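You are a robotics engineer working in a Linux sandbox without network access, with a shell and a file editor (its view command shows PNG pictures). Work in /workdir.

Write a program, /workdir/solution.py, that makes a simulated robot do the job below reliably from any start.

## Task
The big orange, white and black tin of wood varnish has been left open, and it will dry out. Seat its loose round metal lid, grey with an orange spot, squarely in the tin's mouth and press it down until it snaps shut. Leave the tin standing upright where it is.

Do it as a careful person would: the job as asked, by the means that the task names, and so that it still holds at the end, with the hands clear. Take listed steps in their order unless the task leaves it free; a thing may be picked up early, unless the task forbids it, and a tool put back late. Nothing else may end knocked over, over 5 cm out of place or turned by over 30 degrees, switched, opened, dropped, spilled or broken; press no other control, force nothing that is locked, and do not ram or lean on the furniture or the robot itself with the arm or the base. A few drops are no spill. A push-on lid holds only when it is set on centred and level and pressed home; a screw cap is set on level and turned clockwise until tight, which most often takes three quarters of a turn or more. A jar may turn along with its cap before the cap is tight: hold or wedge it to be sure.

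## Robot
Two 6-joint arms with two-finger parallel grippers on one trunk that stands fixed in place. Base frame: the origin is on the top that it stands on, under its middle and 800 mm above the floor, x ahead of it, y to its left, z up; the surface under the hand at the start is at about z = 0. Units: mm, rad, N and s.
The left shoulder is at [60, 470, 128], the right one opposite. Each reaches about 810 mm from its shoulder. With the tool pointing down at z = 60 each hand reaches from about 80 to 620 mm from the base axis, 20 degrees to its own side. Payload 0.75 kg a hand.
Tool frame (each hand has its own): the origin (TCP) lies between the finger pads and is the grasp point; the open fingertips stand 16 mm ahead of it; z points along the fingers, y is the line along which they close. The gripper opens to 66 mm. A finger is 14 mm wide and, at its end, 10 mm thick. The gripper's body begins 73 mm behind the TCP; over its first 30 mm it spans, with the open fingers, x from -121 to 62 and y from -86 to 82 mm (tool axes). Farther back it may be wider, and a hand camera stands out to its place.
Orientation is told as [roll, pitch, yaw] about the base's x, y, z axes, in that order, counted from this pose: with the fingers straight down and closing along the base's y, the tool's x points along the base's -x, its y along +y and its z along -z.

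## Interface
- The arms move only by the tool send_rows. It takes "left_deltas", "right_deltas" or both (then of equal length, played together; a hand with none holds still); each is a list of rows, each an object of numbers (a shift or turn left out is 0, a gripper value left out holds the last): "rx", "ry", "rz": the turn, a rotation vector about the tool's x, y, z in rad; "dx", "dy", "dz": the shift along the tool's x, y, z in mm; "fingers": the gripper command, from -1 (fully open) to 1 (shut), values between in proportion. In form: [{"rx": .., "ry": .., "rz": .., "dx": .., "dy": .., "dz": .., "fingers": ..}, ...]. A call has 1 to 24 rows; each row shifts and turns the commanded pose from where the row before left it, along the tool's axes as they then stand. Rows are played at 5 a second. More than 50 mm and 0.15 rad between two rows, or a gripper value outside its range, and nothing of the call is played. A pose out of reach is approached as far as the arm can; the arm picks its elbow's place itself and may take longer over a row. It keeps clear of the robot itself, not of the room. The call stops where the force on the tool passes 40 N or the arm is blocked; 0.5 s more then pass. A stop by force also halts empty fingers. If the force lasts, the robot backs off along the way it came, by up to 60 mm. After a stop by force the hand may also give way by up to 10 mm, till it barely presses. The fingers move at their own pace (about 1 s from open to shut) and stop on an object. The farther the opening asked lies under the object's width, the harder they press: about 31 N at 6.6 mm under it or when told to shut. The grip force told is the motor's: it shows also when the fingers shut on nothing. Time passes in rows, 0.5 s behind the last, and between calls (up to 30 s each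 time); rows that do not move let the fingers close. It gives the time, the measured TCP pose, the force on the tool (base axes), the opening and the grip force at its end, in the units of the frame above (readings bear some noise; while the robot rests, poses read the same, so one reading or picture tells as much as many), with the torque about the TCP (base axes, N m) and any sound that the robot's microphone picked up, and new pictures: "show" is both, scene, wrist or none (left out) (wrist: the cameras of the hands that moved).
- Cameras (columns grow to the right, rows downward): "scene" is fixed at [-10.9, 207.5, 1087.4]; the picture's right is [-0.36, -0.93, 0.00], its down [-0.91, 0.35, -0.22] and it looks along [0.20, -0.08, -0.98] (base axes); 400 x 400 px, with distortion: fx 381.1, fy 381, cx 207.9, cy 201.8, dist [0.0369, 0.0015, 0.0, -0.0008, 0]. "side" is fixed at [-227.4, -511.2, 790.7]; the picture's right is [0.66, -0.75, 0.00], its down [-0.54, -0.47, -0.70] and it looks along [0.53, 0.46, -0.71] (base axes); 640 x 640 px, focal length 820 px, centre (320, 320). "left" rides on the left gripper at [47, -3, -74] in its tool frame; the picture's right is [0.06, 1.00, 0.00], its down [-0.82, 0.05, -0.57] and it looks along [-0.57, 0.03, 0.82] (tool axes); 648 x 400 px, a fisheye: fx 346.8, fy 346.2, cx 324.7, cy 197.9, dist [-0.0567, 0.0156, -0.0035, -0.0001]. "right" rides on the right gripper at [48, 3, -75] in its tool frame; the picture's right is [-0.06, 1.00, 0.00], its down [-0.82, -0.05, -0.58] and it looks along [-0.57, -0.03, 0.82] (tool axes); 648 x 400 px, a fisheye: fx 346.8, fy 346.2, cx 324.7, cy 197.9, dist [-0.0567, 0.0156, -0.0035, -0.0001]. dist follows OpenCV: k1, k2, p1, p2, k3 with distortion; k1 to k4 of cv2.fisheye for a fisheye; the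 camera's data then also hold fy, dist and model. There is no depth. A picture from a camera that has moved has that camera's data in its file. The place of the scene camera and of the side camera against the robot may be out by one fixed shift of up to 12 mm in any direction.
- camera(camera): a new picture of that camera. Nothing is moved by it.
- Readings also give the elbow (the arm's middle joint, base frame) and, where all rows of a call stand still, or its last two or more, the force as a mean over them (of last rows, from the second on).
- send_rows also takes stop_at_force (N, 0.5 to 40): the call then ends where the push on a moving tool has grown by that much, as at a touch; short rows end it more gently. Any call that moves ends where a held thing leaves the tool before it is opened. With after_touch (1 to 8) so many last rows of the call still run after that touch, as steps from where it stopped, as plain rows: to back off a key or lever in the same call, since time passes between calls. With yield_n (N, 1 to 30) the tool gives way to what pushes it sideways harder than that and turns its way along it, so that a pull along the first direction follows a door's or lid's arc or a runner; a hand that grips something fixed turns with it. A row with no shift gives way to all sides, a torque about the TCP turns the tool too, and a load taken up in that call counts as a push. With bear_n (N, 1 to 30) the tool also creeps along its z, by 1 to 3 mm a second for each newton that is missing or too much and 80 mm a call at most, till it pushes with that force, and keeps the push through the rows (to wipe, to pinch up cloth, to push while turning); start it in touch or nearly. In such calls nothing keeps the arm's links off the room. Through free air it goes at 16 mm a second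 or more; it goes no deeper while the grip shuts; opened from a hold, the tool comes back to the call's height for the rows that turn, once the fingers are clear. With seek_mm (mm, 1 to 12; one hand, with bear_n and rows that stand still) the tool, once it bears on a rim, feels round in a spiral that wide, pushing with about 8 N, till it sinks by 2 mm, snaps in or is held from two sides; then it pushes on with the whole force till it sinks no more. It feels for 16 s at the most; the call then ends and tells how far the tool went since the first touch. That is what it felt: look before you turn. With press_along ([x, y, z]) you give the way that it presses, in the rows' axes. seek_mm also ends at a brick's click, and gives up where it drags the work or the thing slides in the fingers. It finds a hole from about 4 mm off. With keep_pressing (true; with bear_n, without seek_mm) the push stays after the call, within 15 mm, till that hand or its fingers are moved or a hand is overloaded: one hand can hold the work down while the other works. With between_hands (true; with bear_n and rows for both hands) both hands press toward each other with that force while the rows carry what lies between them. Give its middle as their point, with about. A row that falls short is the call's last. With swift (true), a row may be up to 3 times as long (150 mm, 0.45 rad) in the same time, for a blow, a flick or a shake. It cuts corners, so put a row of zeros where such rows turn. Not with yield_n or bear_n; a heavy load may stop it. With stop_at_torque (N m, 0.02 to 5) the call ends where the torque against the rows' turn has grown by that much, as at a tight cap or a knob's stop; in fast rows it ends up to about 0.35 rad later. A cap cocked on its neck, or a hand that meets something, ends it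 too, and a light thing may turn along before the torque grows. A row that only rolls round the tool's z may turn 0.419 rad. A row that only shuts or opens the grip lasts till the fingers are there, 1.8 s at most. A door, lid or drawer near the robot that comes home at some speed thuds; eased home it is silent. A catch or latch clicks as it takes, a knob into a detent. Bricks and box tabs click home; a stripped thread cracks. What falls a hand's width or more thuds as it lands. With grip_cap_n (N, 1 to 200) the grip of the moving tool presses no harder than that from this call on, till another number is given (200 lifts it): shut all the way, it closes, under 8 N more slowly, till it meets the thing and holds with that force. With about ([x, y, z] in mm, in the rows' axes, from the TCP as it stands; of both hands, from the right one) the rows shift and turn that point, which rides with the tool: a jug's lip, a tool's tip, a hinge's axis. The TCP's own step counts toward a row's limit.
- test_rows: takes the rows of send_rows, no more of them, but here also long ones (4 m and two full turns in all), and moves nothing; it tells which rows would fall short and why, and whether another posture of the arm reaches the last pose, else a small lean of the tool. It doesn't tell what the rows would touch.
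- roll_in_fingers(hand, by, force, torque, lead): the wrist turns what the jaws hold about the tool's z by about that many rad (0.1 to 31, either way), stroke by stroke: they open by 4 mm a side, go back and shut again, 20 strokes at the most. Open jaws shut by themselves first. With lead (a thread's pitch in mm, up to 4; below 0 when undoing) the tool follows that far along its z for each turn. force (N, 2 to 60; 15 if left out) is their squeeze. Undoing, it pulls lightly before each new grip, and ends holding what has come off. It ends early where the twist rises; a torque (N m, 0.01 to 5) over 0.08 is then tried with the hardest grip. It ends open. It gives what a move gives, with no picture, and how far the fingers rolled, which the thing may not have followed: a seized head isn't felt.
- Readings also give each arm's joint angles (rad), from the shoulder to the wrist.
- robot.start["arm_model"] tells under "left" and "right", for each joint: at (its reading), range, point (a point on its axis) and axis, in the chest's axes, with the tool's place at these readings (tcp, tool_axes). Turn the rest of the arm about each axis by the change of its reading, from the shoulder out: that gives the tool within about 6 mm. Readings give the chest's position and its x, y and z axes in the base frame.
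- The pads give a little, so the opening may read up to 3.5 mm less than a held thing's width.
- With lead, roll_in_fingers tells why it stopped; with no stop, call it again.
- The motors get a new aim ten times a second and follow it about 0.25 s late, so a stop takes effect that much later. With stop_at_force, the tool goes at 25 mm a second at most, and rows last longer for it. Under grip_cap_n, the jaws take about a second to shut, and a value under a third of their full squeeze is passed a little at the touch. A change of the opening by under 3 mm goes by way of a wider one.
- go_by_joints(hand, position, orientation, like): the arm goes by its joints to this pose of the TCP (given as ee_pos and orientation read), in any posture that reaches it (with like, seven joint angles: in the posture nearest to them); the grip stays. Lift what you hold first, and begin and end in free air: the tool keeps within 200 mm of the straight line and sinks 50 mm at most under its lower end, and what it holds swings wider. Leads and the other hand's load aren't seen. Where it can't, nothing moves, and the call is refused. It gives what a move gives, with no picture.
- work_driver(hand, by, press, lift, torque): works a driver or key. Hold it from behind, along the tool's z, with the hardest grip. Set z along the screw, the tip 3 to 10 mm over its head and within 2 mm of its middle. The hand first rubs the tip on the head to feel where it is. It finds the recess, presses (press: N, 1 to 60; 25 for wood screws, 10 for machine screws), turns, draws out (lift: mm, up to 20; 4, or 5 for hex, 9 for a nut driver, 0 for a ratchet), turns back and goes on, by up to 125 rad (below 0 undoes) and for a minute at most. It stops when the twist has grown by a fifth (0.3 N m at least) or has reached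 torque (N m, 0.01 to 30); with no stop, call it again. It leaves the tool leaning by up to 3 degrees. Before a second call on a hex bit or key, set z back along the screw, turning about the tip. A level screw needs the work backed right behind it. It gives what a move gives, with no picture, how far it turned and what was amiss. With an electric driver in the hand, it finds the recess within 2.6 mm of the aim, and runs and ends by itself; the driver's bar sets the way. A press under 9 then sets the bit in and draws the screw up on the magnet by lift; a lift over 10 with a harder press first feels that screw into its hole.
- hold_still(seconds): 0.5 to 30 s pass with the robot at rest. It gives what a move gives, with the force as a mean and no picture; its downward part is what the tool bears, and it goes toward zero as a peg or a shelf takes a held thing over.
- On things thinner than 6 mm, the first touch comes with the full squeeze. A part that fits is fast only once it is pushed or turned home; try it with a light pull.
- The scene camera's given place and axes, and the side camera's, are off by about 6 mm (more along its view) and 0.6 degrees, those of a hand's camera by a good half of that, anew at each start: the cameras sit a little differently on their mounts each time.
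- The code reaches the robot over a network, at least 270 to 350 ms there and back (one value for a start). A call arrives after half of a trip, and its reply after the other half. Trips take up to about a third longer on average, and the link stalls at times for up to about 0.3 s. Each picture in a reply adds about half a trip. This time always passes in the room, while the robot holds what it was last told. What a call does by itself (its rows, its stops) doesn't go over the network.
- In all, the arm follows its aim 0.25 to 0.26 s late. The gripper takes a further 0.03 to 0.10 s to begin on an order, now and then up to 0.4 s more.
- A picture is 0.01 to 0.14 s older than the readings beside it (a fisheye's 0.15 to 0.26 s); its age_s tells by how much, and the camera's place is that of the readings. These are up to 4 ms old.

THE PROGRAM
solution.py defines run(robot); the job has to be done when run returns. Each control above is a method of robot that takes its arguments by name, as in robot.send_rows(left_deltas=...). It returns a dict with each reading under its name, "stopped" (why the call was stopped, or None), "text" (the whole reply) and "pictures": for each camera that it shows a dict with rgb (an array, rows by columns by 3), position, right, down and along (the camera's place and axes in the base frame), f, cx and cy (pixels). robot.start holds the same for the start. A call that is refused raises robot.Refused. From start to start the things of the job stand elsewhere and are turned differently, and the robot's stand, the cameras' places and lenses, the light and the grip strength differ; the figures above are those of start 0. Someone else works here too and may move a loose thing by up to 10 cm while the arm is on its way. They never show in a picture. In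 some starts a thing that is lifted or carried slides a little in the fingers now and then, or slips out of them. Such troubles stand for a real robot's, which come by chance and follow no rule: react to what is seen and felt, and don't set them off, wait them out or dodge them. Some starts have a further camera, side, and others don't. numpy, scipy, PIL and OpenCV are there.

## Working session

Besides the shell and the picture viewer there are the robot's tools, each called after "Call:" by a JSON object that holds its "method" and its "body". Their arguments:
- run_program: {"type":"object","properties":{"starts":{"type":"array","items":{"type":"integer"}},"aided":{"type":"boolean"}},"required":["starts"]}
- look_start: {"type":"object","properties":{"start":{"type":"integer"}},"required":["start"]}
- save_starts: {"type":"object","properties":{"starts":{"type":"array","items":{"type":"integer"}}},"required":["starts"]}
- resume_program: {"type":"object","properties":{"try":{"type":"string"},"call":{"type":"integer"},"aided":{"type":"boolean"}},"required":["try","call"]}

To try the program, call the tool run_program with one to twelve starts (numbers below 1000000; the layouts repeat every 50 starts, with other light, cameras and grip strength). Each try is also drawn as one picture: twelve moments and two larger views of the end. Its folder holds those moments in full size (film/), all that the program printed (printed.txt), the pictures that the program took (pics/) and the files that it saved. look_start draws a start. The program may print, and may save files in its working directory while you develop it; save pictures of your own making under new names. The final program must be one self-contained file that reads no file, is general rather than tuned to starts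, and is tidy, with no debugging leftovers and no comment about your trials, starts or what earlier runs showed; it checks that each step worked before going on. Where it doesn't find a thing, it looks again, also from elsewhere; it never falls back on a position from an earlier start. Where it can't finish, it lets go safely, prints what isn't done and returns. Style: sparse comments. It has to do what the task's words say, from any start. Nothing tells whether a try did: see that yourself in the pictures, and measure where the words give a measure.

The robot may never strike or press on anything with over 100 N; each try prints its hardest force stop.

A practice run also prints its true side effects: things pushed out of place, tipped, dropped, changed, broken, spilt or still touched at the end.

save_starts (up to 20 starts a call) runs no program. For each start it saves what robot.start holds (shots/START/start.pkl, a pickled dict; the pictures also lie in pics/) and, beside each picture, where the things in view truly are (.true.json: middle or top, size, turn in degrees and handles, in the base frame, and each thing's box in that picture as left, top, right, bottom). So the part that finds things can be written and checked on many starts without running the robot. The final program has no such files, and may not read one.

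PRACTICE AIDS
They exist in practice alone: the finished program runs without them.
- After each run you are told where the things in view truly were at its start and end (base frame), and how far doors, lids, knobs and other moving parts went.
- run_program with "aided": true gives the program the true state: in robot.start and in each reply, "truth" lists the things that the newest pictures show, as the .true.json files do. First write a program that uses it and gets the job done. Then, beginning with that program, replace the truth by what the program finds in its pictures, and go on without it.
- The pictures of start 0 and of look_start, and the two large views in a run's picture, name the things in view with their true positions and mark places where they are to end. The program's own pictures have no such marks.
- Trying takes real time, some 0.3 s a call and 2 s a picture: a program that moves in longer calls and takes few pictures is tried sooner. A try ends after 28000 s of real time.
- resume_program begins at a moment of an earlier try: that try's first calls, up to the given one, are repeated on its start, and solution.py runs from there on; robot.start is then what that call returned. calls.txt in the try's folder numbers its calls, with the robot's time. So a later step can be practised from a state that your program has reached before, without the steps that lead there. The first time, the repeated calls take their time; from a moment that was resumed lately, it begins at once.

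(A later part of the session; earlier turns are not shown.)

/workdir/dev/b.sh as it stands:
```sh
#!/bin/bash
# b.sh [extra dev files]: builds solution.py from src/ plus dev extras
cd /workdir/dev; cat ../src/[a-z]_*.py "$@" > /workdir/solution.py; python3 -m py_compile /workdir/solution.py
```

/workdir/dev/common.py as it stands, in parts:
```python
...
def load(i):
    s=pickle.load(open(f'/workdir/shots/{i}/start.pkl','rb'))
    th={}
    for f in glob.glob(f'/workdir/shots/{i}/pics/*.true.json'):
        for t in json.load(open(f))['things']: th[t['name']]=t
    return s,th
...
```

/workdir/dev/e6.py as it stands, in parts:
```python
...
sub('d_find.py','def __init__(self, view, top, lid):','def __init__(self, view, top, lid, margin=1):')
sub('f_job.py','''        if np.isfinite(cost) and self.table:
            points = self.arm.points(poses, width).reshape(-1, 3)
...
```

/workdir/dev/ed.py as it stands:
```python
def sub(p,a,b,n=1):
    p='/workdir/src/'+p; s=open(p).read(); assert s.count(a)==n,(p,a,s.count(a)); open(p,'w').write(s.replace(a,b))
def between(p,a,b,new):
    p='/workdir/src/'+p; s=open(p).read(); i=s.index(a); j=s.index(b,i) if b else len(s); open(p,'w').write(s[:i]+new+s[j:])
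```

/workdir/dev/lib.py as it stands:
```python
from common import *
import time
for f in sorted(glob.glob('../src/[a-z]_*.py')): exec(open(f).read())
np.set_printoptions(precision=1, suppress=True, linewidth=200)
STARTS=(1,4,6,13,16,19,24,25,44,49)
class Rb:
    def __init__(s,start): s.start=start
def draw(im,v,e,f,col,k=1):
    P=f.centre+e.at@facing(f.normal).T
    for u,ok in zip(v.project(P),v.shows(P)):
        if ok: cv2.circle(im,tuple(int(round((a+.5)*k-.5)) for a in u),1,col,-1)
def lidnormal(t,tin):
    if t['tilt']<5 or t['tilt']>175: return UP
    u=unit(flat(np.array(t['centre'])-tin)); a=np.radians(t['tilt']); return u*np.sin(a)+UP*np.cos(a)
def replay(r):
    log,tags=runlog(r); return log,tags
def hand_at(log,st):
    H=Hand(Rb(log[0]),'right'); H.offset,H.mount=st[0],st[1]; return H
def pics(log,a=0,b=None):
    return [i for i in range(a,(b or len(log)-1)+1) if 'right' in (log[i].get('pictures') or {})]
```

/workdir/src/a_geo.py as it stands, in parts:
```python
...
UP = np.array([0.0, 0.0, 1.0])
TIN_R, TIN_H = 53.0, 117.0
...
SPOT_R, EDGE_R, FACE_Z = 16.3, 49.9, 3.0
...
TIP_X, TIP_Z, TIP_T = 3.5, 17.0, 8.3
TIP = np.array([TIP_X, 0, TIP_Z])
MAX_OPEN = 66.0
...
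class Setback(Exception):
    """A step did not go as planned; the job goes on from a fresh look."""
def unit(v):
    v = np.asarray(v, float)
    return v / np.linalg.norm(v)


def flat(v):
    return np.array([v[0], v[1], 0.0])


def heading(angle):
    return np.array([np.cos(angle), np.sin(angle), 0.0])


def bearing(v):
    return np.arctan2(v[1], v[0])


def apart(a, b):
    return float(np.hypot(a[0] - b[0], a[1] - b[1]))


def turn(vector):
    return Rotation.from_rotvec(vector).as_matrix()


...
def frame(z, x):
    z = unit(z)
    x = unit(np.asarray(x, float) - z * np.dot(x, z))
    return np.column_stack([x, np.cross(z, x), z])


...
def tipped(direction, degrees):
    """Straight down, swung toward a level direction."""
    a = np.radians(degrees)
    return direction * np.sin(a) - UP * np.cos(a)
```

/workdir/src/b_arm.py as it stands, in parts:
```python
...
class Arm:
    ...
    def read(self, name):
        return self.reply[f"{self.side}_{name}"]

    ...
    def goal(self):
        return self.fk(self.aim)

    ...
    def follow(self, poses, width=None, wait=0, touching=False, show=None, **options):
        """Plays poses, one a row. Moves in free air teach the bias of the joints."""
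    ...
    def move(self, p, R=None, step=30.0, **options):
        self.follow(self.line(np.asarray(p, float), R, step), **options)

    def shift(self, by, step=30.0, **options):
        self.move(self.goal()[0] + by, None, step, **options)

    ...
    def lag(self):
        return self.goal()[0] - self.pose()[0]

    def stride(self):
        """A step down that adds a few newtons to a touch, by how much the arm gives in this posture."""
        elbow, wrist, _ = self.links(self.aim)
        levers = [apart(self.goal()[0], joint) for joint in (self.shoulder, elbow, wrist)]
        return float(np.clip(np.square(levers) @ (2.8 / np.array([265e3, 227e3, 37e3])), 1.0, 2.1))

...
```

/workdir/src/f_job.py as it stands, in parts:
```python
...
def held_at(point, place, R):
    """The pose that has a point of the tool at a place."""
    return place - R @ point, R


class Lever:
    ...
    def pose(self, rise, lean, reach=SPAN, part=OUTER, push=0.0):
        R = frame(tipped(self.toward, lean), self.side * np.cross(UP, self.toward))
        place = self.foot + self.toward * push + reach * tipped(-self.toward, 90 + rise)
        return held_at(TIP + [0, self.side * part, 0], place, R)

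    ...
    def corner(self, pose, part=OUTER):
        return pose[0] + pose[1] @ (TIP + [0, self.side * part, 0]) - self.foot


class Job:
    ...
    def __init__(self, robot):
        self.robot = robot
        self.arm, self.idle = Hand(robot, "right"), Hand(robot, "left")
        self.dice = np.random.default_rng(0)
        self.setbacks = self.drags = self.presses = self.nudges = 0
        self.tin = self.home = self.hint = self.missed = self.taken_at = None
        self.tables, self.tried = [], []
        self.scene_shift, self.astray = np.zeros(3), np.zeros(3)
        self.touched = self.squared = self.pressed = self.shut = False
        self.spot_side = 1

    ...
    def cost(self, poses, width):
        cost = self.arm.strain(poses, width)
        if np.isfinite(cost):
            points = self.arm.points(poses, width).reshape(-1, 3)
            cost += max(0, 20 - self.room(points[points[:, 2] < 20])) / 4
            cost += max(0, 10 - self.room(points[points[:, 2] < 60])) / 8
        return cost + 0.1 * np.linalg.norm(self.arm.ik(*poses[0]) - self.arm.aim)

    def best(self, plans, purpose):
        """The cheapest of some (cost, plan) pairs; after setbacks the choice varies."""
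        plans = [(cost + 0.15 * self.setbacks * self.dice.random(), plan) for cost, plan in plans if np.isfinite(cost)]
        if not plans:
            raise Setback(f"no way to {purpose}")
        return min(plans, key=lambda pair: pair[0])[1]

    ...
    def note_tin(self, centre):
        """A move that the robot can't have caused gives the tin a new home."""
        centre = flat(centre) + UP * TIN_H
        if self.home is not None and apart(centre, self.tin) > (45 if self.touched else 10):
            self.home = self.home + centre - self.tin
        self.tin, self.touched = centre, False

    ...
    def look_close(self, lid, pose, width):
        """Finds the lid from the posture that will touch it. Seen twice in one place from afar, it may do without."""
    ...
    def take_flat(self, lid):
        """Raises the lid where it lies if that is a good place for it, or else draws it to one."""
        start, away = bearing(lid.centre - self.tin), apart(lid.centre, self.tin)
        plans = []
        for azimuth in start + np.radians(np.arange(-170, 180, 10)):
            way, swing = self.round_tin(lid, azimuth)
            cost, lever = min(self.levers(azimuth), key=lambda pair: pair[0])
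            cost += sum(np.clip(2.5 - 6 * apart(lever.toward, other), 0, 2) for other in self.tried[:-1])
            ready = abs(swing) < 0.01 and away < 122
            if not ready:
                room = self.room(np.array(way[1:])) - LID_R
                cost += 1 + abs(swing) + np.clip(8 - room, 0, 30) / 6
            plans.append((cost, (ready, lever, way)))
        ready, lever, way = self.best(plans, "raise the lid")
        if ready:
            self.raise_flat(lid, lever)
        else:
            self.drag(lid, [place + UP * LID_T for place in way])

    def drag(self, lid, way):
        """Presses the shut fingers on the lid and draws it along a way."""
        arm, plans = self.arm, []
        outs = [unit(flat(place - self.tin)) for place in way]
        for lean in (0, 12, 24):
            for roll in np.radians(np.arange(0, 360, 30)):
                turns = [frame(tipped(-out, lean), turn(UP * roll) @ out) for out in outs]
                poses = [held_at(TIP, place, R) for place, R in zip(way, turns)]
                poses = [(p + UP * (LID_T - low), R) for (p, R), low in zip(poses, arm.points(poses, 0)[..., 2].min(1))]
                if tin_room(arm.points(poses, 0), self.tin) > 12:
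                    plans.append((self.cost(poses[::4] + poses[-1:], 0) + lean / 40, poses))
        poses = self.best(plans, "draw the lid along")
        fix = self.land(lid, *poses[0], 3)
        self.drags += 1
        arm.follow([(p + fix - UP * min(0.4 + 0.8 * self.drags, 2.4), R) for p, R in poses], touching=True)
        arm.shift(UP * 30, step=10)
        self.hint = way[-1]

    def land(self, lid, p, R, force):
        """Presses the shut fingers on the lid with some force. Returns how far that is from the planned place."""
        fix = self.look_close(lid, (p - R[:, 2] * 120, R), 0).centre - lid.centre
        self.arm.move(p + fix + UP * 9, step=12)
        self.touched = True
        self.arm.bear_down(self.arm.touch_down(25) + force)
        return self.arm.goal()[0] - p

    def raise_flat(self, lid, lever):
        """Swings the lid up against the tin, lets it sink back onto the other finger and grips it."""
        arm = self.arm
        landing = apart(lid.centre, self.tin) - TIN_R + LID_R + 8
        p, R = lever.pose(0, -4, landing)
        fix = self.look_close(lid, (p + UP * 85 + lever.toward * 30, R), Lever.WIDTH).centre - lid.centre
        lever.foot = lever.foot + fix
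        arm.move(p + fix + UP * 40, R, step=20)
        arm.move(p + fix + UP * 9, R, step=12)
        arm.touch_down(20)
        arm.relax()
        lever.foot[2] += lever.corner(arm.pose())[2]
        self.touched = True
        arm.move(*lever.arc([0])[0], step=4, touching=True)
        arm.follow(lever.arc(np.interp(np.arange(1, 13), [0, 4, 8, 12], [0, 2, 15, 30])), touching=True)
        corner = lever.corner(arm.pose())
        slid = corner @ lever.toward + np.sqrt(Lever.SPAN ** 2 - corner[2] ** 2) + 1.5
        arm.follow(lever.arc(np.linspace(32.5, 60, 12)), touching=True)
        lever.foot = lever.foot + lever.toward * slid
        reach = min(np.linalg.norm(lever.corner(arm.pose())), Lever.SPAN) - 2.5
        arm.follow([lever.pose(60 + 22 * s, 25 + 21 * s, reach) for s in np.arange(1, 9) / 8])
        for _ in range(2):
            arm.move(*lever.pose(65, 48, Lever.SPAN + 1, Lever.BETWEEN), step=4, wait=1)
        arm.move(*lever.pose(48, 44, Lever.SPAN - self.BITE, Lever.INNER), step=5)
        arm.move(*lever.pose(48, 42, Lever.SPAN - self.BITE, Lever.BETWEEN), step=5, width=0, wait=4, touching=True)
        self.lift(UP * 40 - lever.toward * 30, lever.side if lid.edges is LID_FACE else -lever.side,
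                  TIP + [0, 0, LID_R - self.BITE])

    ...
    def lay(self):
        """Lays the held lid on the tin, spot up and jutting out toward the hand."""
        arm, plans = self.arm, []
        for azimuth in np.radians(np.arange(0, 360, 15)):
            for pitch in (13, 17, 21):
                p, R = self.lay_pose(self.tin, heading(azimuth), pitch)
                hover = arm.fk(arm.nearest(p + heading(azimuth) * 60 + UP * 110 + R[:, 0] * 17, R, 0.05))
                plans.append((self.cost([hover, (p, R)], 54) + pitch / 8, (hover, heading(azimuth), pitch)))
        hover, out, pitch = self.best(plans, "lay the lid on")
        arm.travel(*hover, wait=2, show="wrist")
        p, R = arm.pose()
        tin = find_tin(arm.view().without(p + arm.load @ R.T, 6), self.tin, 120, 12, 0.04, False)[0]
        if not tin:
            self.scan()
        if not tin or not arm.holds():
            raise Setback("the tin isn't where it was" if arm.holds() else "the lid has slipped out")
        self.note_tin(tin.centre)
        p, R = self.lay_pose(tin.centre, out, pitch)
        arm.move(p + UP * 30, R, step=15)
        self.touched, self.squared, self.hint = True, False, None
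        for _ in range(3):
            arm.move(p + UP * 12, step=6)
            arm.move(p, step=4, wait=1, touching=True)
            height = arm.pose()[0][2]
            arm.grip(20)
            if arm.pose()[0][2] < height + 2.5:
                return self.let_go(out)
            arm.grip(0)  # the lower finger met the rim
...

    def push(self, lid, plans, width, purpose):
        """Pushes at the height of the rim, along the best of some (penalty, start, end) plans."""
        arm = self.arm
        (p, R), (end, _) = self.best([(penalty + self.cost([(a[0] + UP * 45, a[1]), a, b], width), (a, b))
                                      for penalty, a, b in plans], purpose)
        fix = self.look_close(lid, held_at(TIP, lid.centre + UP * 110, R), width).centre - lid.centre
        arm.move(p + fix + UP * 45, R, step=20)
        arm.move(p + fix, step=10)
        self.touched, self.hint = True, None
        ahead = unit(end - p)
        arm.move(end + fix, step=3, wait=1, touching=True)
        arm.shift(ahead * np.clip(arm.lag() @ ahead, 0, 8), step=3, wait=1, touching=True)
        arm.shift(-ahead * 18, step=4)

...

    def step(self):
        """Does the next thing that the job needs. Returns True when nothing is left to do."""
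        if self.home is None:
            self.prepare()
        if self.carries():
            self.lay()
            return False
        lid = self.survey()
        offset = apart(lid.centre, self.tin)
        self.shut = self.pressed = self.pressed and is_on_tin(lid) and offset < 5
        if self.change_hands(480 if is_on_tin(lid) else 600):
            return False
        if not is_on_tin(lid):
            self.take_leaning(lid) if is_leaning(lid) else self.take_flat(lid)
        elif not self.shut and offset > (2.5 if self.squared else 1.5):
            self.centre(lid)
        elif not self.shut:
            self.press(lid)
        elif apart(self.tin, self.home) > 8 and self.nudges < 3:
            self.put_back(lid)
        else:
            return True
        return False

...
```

View /workdir/dev/v.png

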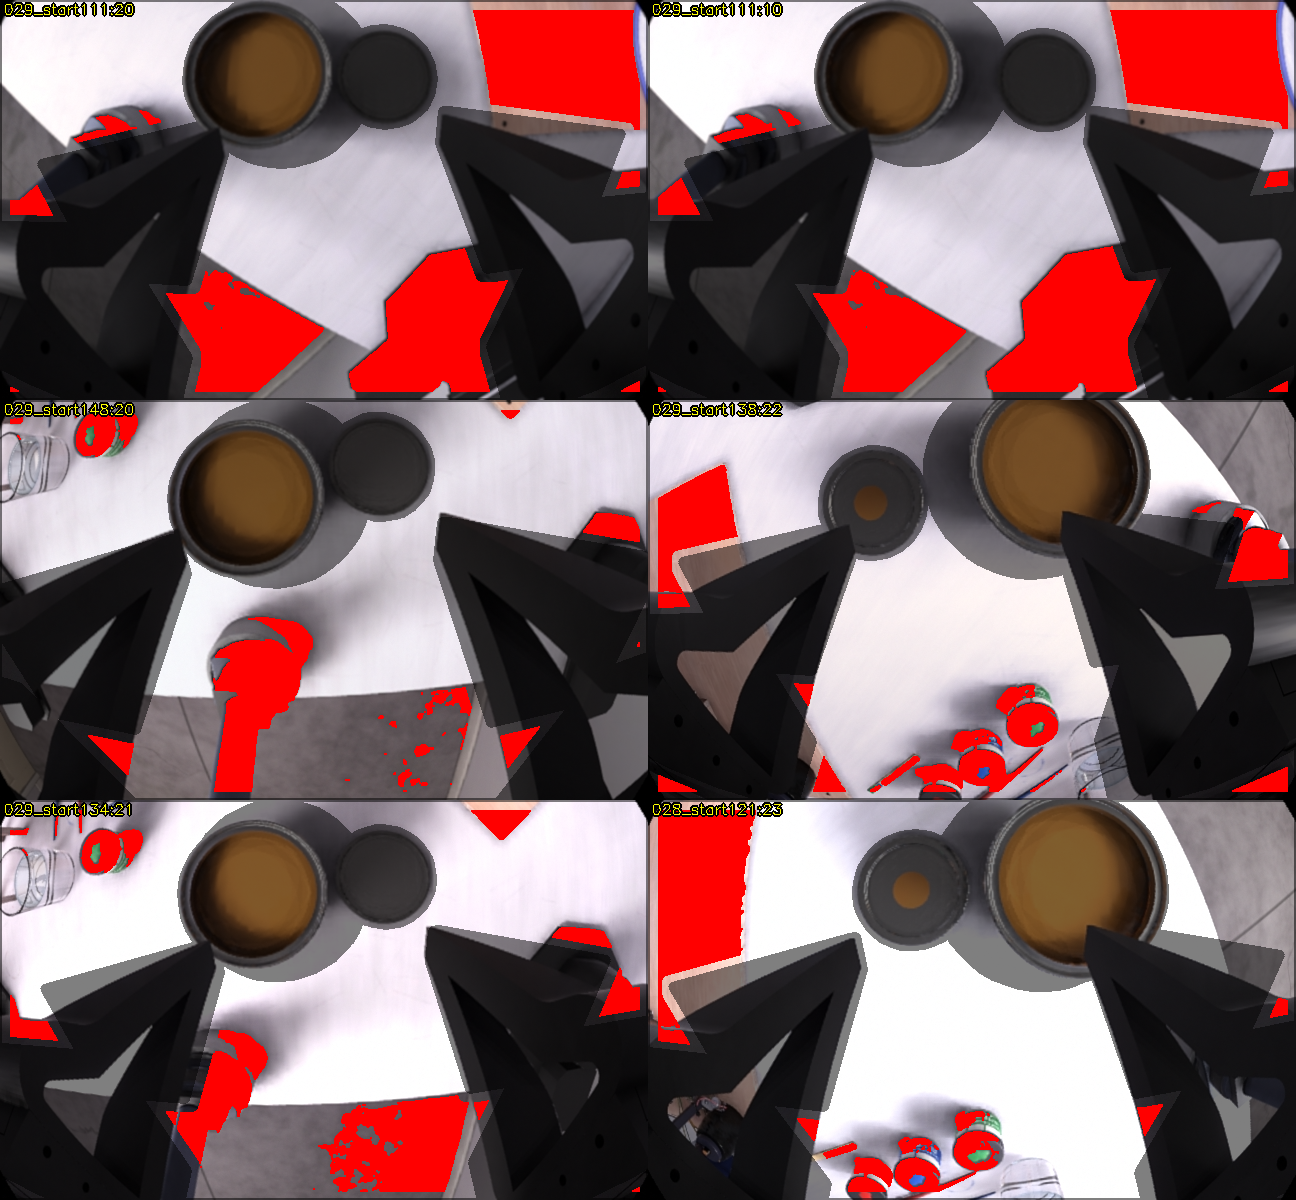

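```bash
cd /workdir/dev; cat > e7.py <<'EOF'
from ed import *
F='f_job.py'
sub(F,'self.tried[:-1]','self.tried')
sub(F,'''        lever.foot[2] += lever.corner(arm.pose())[2]
''','''        lever.foot[2] += lever.corner(arm.pose())[2]
        self.tried.append(lever.toward)
''')
s=open('/workdir/src/'+F).read()
sub(F,'apart(centre, self.tin) > (45 if self.touched else 10)','apart(centre, self.tin) > 10 + self.nudged')
sub(F,'self.tin, self.touched = centre, False','self.tin, self.nudged = centre, 0')
sub(F,'self.touched = self.squared = self.pressed = self.shut = False','self.squared = self.pressed = self.shut = False\n        self.nudged = 0  # how far the hand may have moved the tin since the last look')
sub(F,'self.touched, self.squared, self.hint = True, False, None','self.nudged, self.squared, self.hint = 35, False, None')
sub(F,'self.touched, self.hint = True, None','self.nudged, self.hint = apart(p, end), None')
sub(F,'self.touched = True','self.nudged = 35',3)
sub(F,'nudges','returns',3)
between(F,'    def push(self, lid, plans','    def step(self):','''    def stroke(self, penalty, start, end, width):
        return penalty + self.cost([(start[0] + UP * 45, start[1]), start, end], width), (start, end)

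    def push(self, lid, start, end, width):
        """Pushes from one pose to another, at the height of the rim."""
        arm, (p, R), end = self.arm, start, end[0]
        fix = self.look_close(lid, held_at(TIP, lid.centre + UP * 110, R), width).centre - lid.centre
        arm.move(p + fix + UP * 45, R, step=20)
        arm.move(p + fix, step=10)
        self.nudged, self.hint = apart(p, end), None
        ahead = unit(end - p)
        arm.move(end + fix, step=3, wait=1, touching=True)
        arm.shift(ahead * np.clip(arm.lag() @ ahead, 0, 8), step=3, wait=1, touching=True)
        arm.shift(-ahead * 18, step=4)

    def squarings(self, jut):
        """Strokes in which the open fingers push a jutting lid until both meet the tin."""
        meet, clear = np.sqrt(TIN_R ** 2 - (MAX_OPEN / 2) ** 2), np.hypot(*jut[:2]) + 14
        for swerve, (flip, lead) in itertools.product((0, -0.3, 0.3, -0.6, 0.6), ((1, -2.0), (-1, 12.0))):
            out = heading(bearing(jut) + swerve)
            p, R = held_at([lead, 0, TIP_Z], self.tin + out * meet - UP * 11, frame(-UP, flip * out))
            yield self.stroke(4 * abs(swerve) + 0.7 * (flip < 0), (p + out * clear, R), (p - out * 4, R), MAX_OPEN)

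    def awkward(self, jut):
        return min(6, *(cost for cost, _ in self.squarings(jut)))

    def centre(self, lid):
        """Squares the lid with the rim, or first draws it over to a side where that can be done."""
        jut = flat(lid.centre - self.tin)
        self.squared = self.awkward(jut) < 6
        if self.squared:
            return self.push(lid, *self.best(self.squarings(jut), "centre the lid"), MAX_OPEN)
        way = min((heading(angle) * 14 for angle in np.arange(12) * np.pi / 6), key=self.awkward) - jut
        self.land(lid, *self.upright(self.tin - way / 2 + UP * FACE_Z), 3)
        self.arm.shift(way - UP, step=5, touching=True)
        self.arm.shift(UP * 35, step=6)

    def upright(self, place):
        poses = [held_at(TIP, place, frame(-UP, heading(roll))) for roll in np.arange(12) * np.pi / 6]
        return self.best([(self.cost([pose], 0), pose) for pose in poses], "press on the lid")

    def press(self, lid):
        """Presses the lid home. With no snap heard, wipes over it: the next look shows if it is still loose."""
        arm = self.arm
        self.land(lid, *self.upright(lid.centre), min(18 + 4 * self.presses, 28))
        arm.follow([], wait=3)
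        self.presses += 1
        if "snap" not in arm.heard:
            start = arm.pose()[0]
            while apart(arm.pose()[0], start) < 10:
                if apart(arm.goal()[0], start) > 30:
                    raise Setback("the fingers are stuck on the lid")
                arm.shift(heading(0) * 6, step=2, touching=True)
        self.pressed = True
        arm.shift(UP * 35, step=6)

    def put_back(self, lid):
        """The shut fingers slide the tin back to where it stood."""
        way, plans = self.home - self.tin, []
        for swerve, roll, lean in itertools.product((0, -0.35, 0.35, -0.7, 0.7), np.arange(4) * np.pi / 2, (0, 12)):
            ahead = heading(bearing(way) + swerve)
            R = frame(tipped(-ahead, lean), turn(UP * roll) @ ahead)
            p, R = held_at(TIP, self.tin - ahead * (TIN_R + 6 + lean / 4) - UP * 14, R)
            plans.append(self.stroke(5 * abs(swerve) + lean / 12, (p - ahead * 17, R), (p + ahead * (way @ ahead), R), 0))
        self.returns += 1
        self.push(lid, *self.best(plans, "slide the tin back"), 0)

''')
sub(F,'''                plans.append((self.cost([hover, (p, R)], 54) + pitch / 8, (hover, heading(azimuth), pitch)))
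''','''                cost = self.cost([hover, (p, R)], 54) + pitch / 8
                if np.isfinite(cost):
                    cost += self.awkward(p + R @ arm.load.mean(0) - self.tin) / 2
                    plans.append((cost, (hover, heading(azimuth), pitch)))
''')
EOF
python3 e7.py; grep -n "touched" ../src/*.py; cat > p7.py <<'EOF'
from lib import *
for i in (45,37,10,12,39,21,3,23):
    s,th=load(i); T=np.array(th['wood varnish tin']['centre']); J=Job(Rb(s)); J.tin=flat(T)+UP*117; t=time.time()
    print(i,T[:2],' '.join('%.1f'%J.awkward(heading(a)*30) for a in np.radians(np.arange(0,360,20))),'%.2f'%(time.time()-t))
EOF
python3 p7.py; python3 tr.py 029_start138 drag 0 | cut -c1-170;  python3 tr.py 029_start138 drag 1 | tail -4| cut -c1-170
```

```text
45 [117. -78.] 0.2 0.3 0.3 0.9 0.9 1.9 3.3 5.2 6.0 3.0 1.5 0.3 0.2 0.2 0.2 0.2 0.2 0.2 0.17
37 [143. -37.] 0.3 0.3 0.5 1.8 2.3 1.5 1.3 2.6 6.0 3.6 2.2 0.8 0.1 0.1 0.2 0.2 0.2 0.3 0.17
10 [133. -34.] 0.3 0.3 0.5 1.7 2.5 1.7 1.7 4.0 6.0 6.0 2.6 1.1 0.1 0.1 0.1 0.2 0.2 0.2 0.17
12 [  62. -122.] 0.2 0.3 0.5 1.5 2.8 4.1 6.0 6.0 3.3 2.0 0.7 0.3 0.2 0.2 0.2 0.2 0.2 0.2 0.16
39 [  74. -250.] 0.3 0.3 0.3 0.8 0.8 1.3 0.9 0.2 0.2 0.2 0.8 2.1 3.5 6.0 6.0 3.1 1.8 0.4 0.16
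21 [  86. -235.] 0.3 0.3 0.3 0.8 0.8 1.2 0.7 0.2 0.2 0.2 0.3 1.7 3.2 2.7 3.8 2.4 1.0 0.3 0.17
3 [  96. -159.] 0.2 0.3 0.3 0.9 1.1 2.0 1.4 1.0 1.1 0.3 0.2 0.2 0.2 0.2 0.2 0.2 0.2 0.2 0.17
23 [133. -91.] 0.3 0.3 0.3 0.8 0.8 1.3 1.6 1.6 2.5 1.5 0.8 0.1 0.1 0.1 0.1 0.2 0.2 0.2 0.17
right u [-0.7  0.7  0. ] tin [  88. -202.   59.] mine [  82.8 -204.   117. ]
10 43.0 tip [-176.1    2.5  122.9] z [12.3 -0.4] x [ 1. -0.] op 0.0 f 24 F [ 1.2 -0.8  6.2] | L [-152.2    0.     2. ] 0 T [ 0.  0. 59.] 0
11 46.1 tip [-147.5   -4.4   13.1] z [11.8 -0.1] x [ 1. -0.] op 0.0 f 24 F [-1.2 -1.5  6.7] | L [-152.2    0.     2. ] 0 T [ 0.  0. 59.] 0
12 47.1 tip [-147.6   -2.9   10.9] z [11.8 -0.1] x [ 1. -0.] op 0.0 f 24 F [ 0.5 -1.4  6.4] | L [-152.2    0.     2. ] 0 T [ 0.  0. 59.] 0
13 48.2 tip [-148.1   -2.6   10.6] z [11.9  0. ] x [ 1. -0.] op 0.0 f 24 F [ 0.6 -3.4  3.3] | L [-152.2    0.     2. ] 0 T [ 0.  0. 59.] 0
14 49.3 tip [-148.2   -2.6   10.1] z [11.9  0. ] x [ 1. -0.] op 0.0 f 24 F [ 0.5 -2.8  7.8] | L [-152.2    0.     2. ] 0 T [ 0.  0. 59.] 0
15 50.3 tip [-148.4   -2.3    9.5] z [11.8  0. ] x [ 1. -0.] op 0.0 f 23 F [-0.2 -1.3  6. ] | L [-152.2    0.     2. ] 0 T [ 0.  0. 59.] 0
16 51.4 tip [-148.9   -1.7    9. ] z [11.8  0. ] x [ 1. -0.] op 0.0 f 24 F [ 0.4 -1.3  5.9] | L [-152.2    0.     2. ] 0 T [ 0.  0. 59.] 0
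17 52.5 tip [-148.9   -2.1    7.3] z [11.9  0. ] x [ 1. -0.] op 0.0 f 24 F [ 0.2 -4.   8.8] | L [-152.2    0.     2. ] 0 T [ 0.  0. 59.] 0
18 53.5 tip [-149.    -2.2    7.1] z [11.9 -0.1] x [ 1. -0.] op 0.0 f 25 F [-1.  -0.4 11.1] | L [-152.2    0.     2. ] 0 T [ 0.  0. 59.] 0
19 55.8 tip [-108.    -4.5    7.6] z [12.1 -0.4] x [ 1. -0.] op 0.0 f 24 F [-1.9 10.2  2.3] | L [-150.1   -0.8    2. ] 0 T [ 0.  0. 59.] 0
20 57.5 tip [-107.9   -5.9   39.4] z [11.6 -0.9] x [ 1. -0.] op 0.0 f 24 F [-1.3 -0.5 -8.9] | L [-150.8   -1.5    2. ] 0 T [ 0.  0. 59.] 0
29 79.1 tip [-147.2   -3.3    7.4] z [11.9 -0.2] x [ 1. -0.] op 0.0 f 24 F [1.2 0.8 9.8] | L [-150.8   -0.     2. ] 0 T [ 0.  0. 59.] 0
30 80.2 tip [-147.1   -3.5    7.1] z [11.9 -0.2] x [ 1. -0.] op 0.0 f 25 F [ 0.2  2.6 18.9] | L [-150.8   -0.     2. ] 0 T [ 0.  0. 59.] 0
31 82.5 tip [-110.2   -7.3    7.3] z [11.6 -1. ] x [ 1. -0.] op 0.0 f 23 F [-4.8  9.2  6. ] | L [-125.5   -4.1    2. ] 0 T [ 0.  0. 59.] 0
32 84.2 tip [-107.6   -5.1   36.9] z [11.6 -0.9] x [ 1. -0.] op 0.0 f 24 F [-1.2 -0.  -9.6] | L [-123.4   -3.5    2. ] 0 T [ 0.  0. 59.] 0
```

```bash
cd /workdir/dev; cat > e8.py <<'EOF'
from ed import *
sub('f_job.py','''        arm.follow([(p + fix - UP * min(0.4 + 0.8 * self.drags, 2.4), R) for p, R in poses], touching=True)
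''','''        fix = fix - UP * arm.stride() * min(1 + 0.6 * self.drags, 2.5)
        arm.follow([(p + fix, R) for p, R in poses], touching=True)
''')
EOF
python3 e8.py; ./b.sh spy.py
```

```text
(no output)
```

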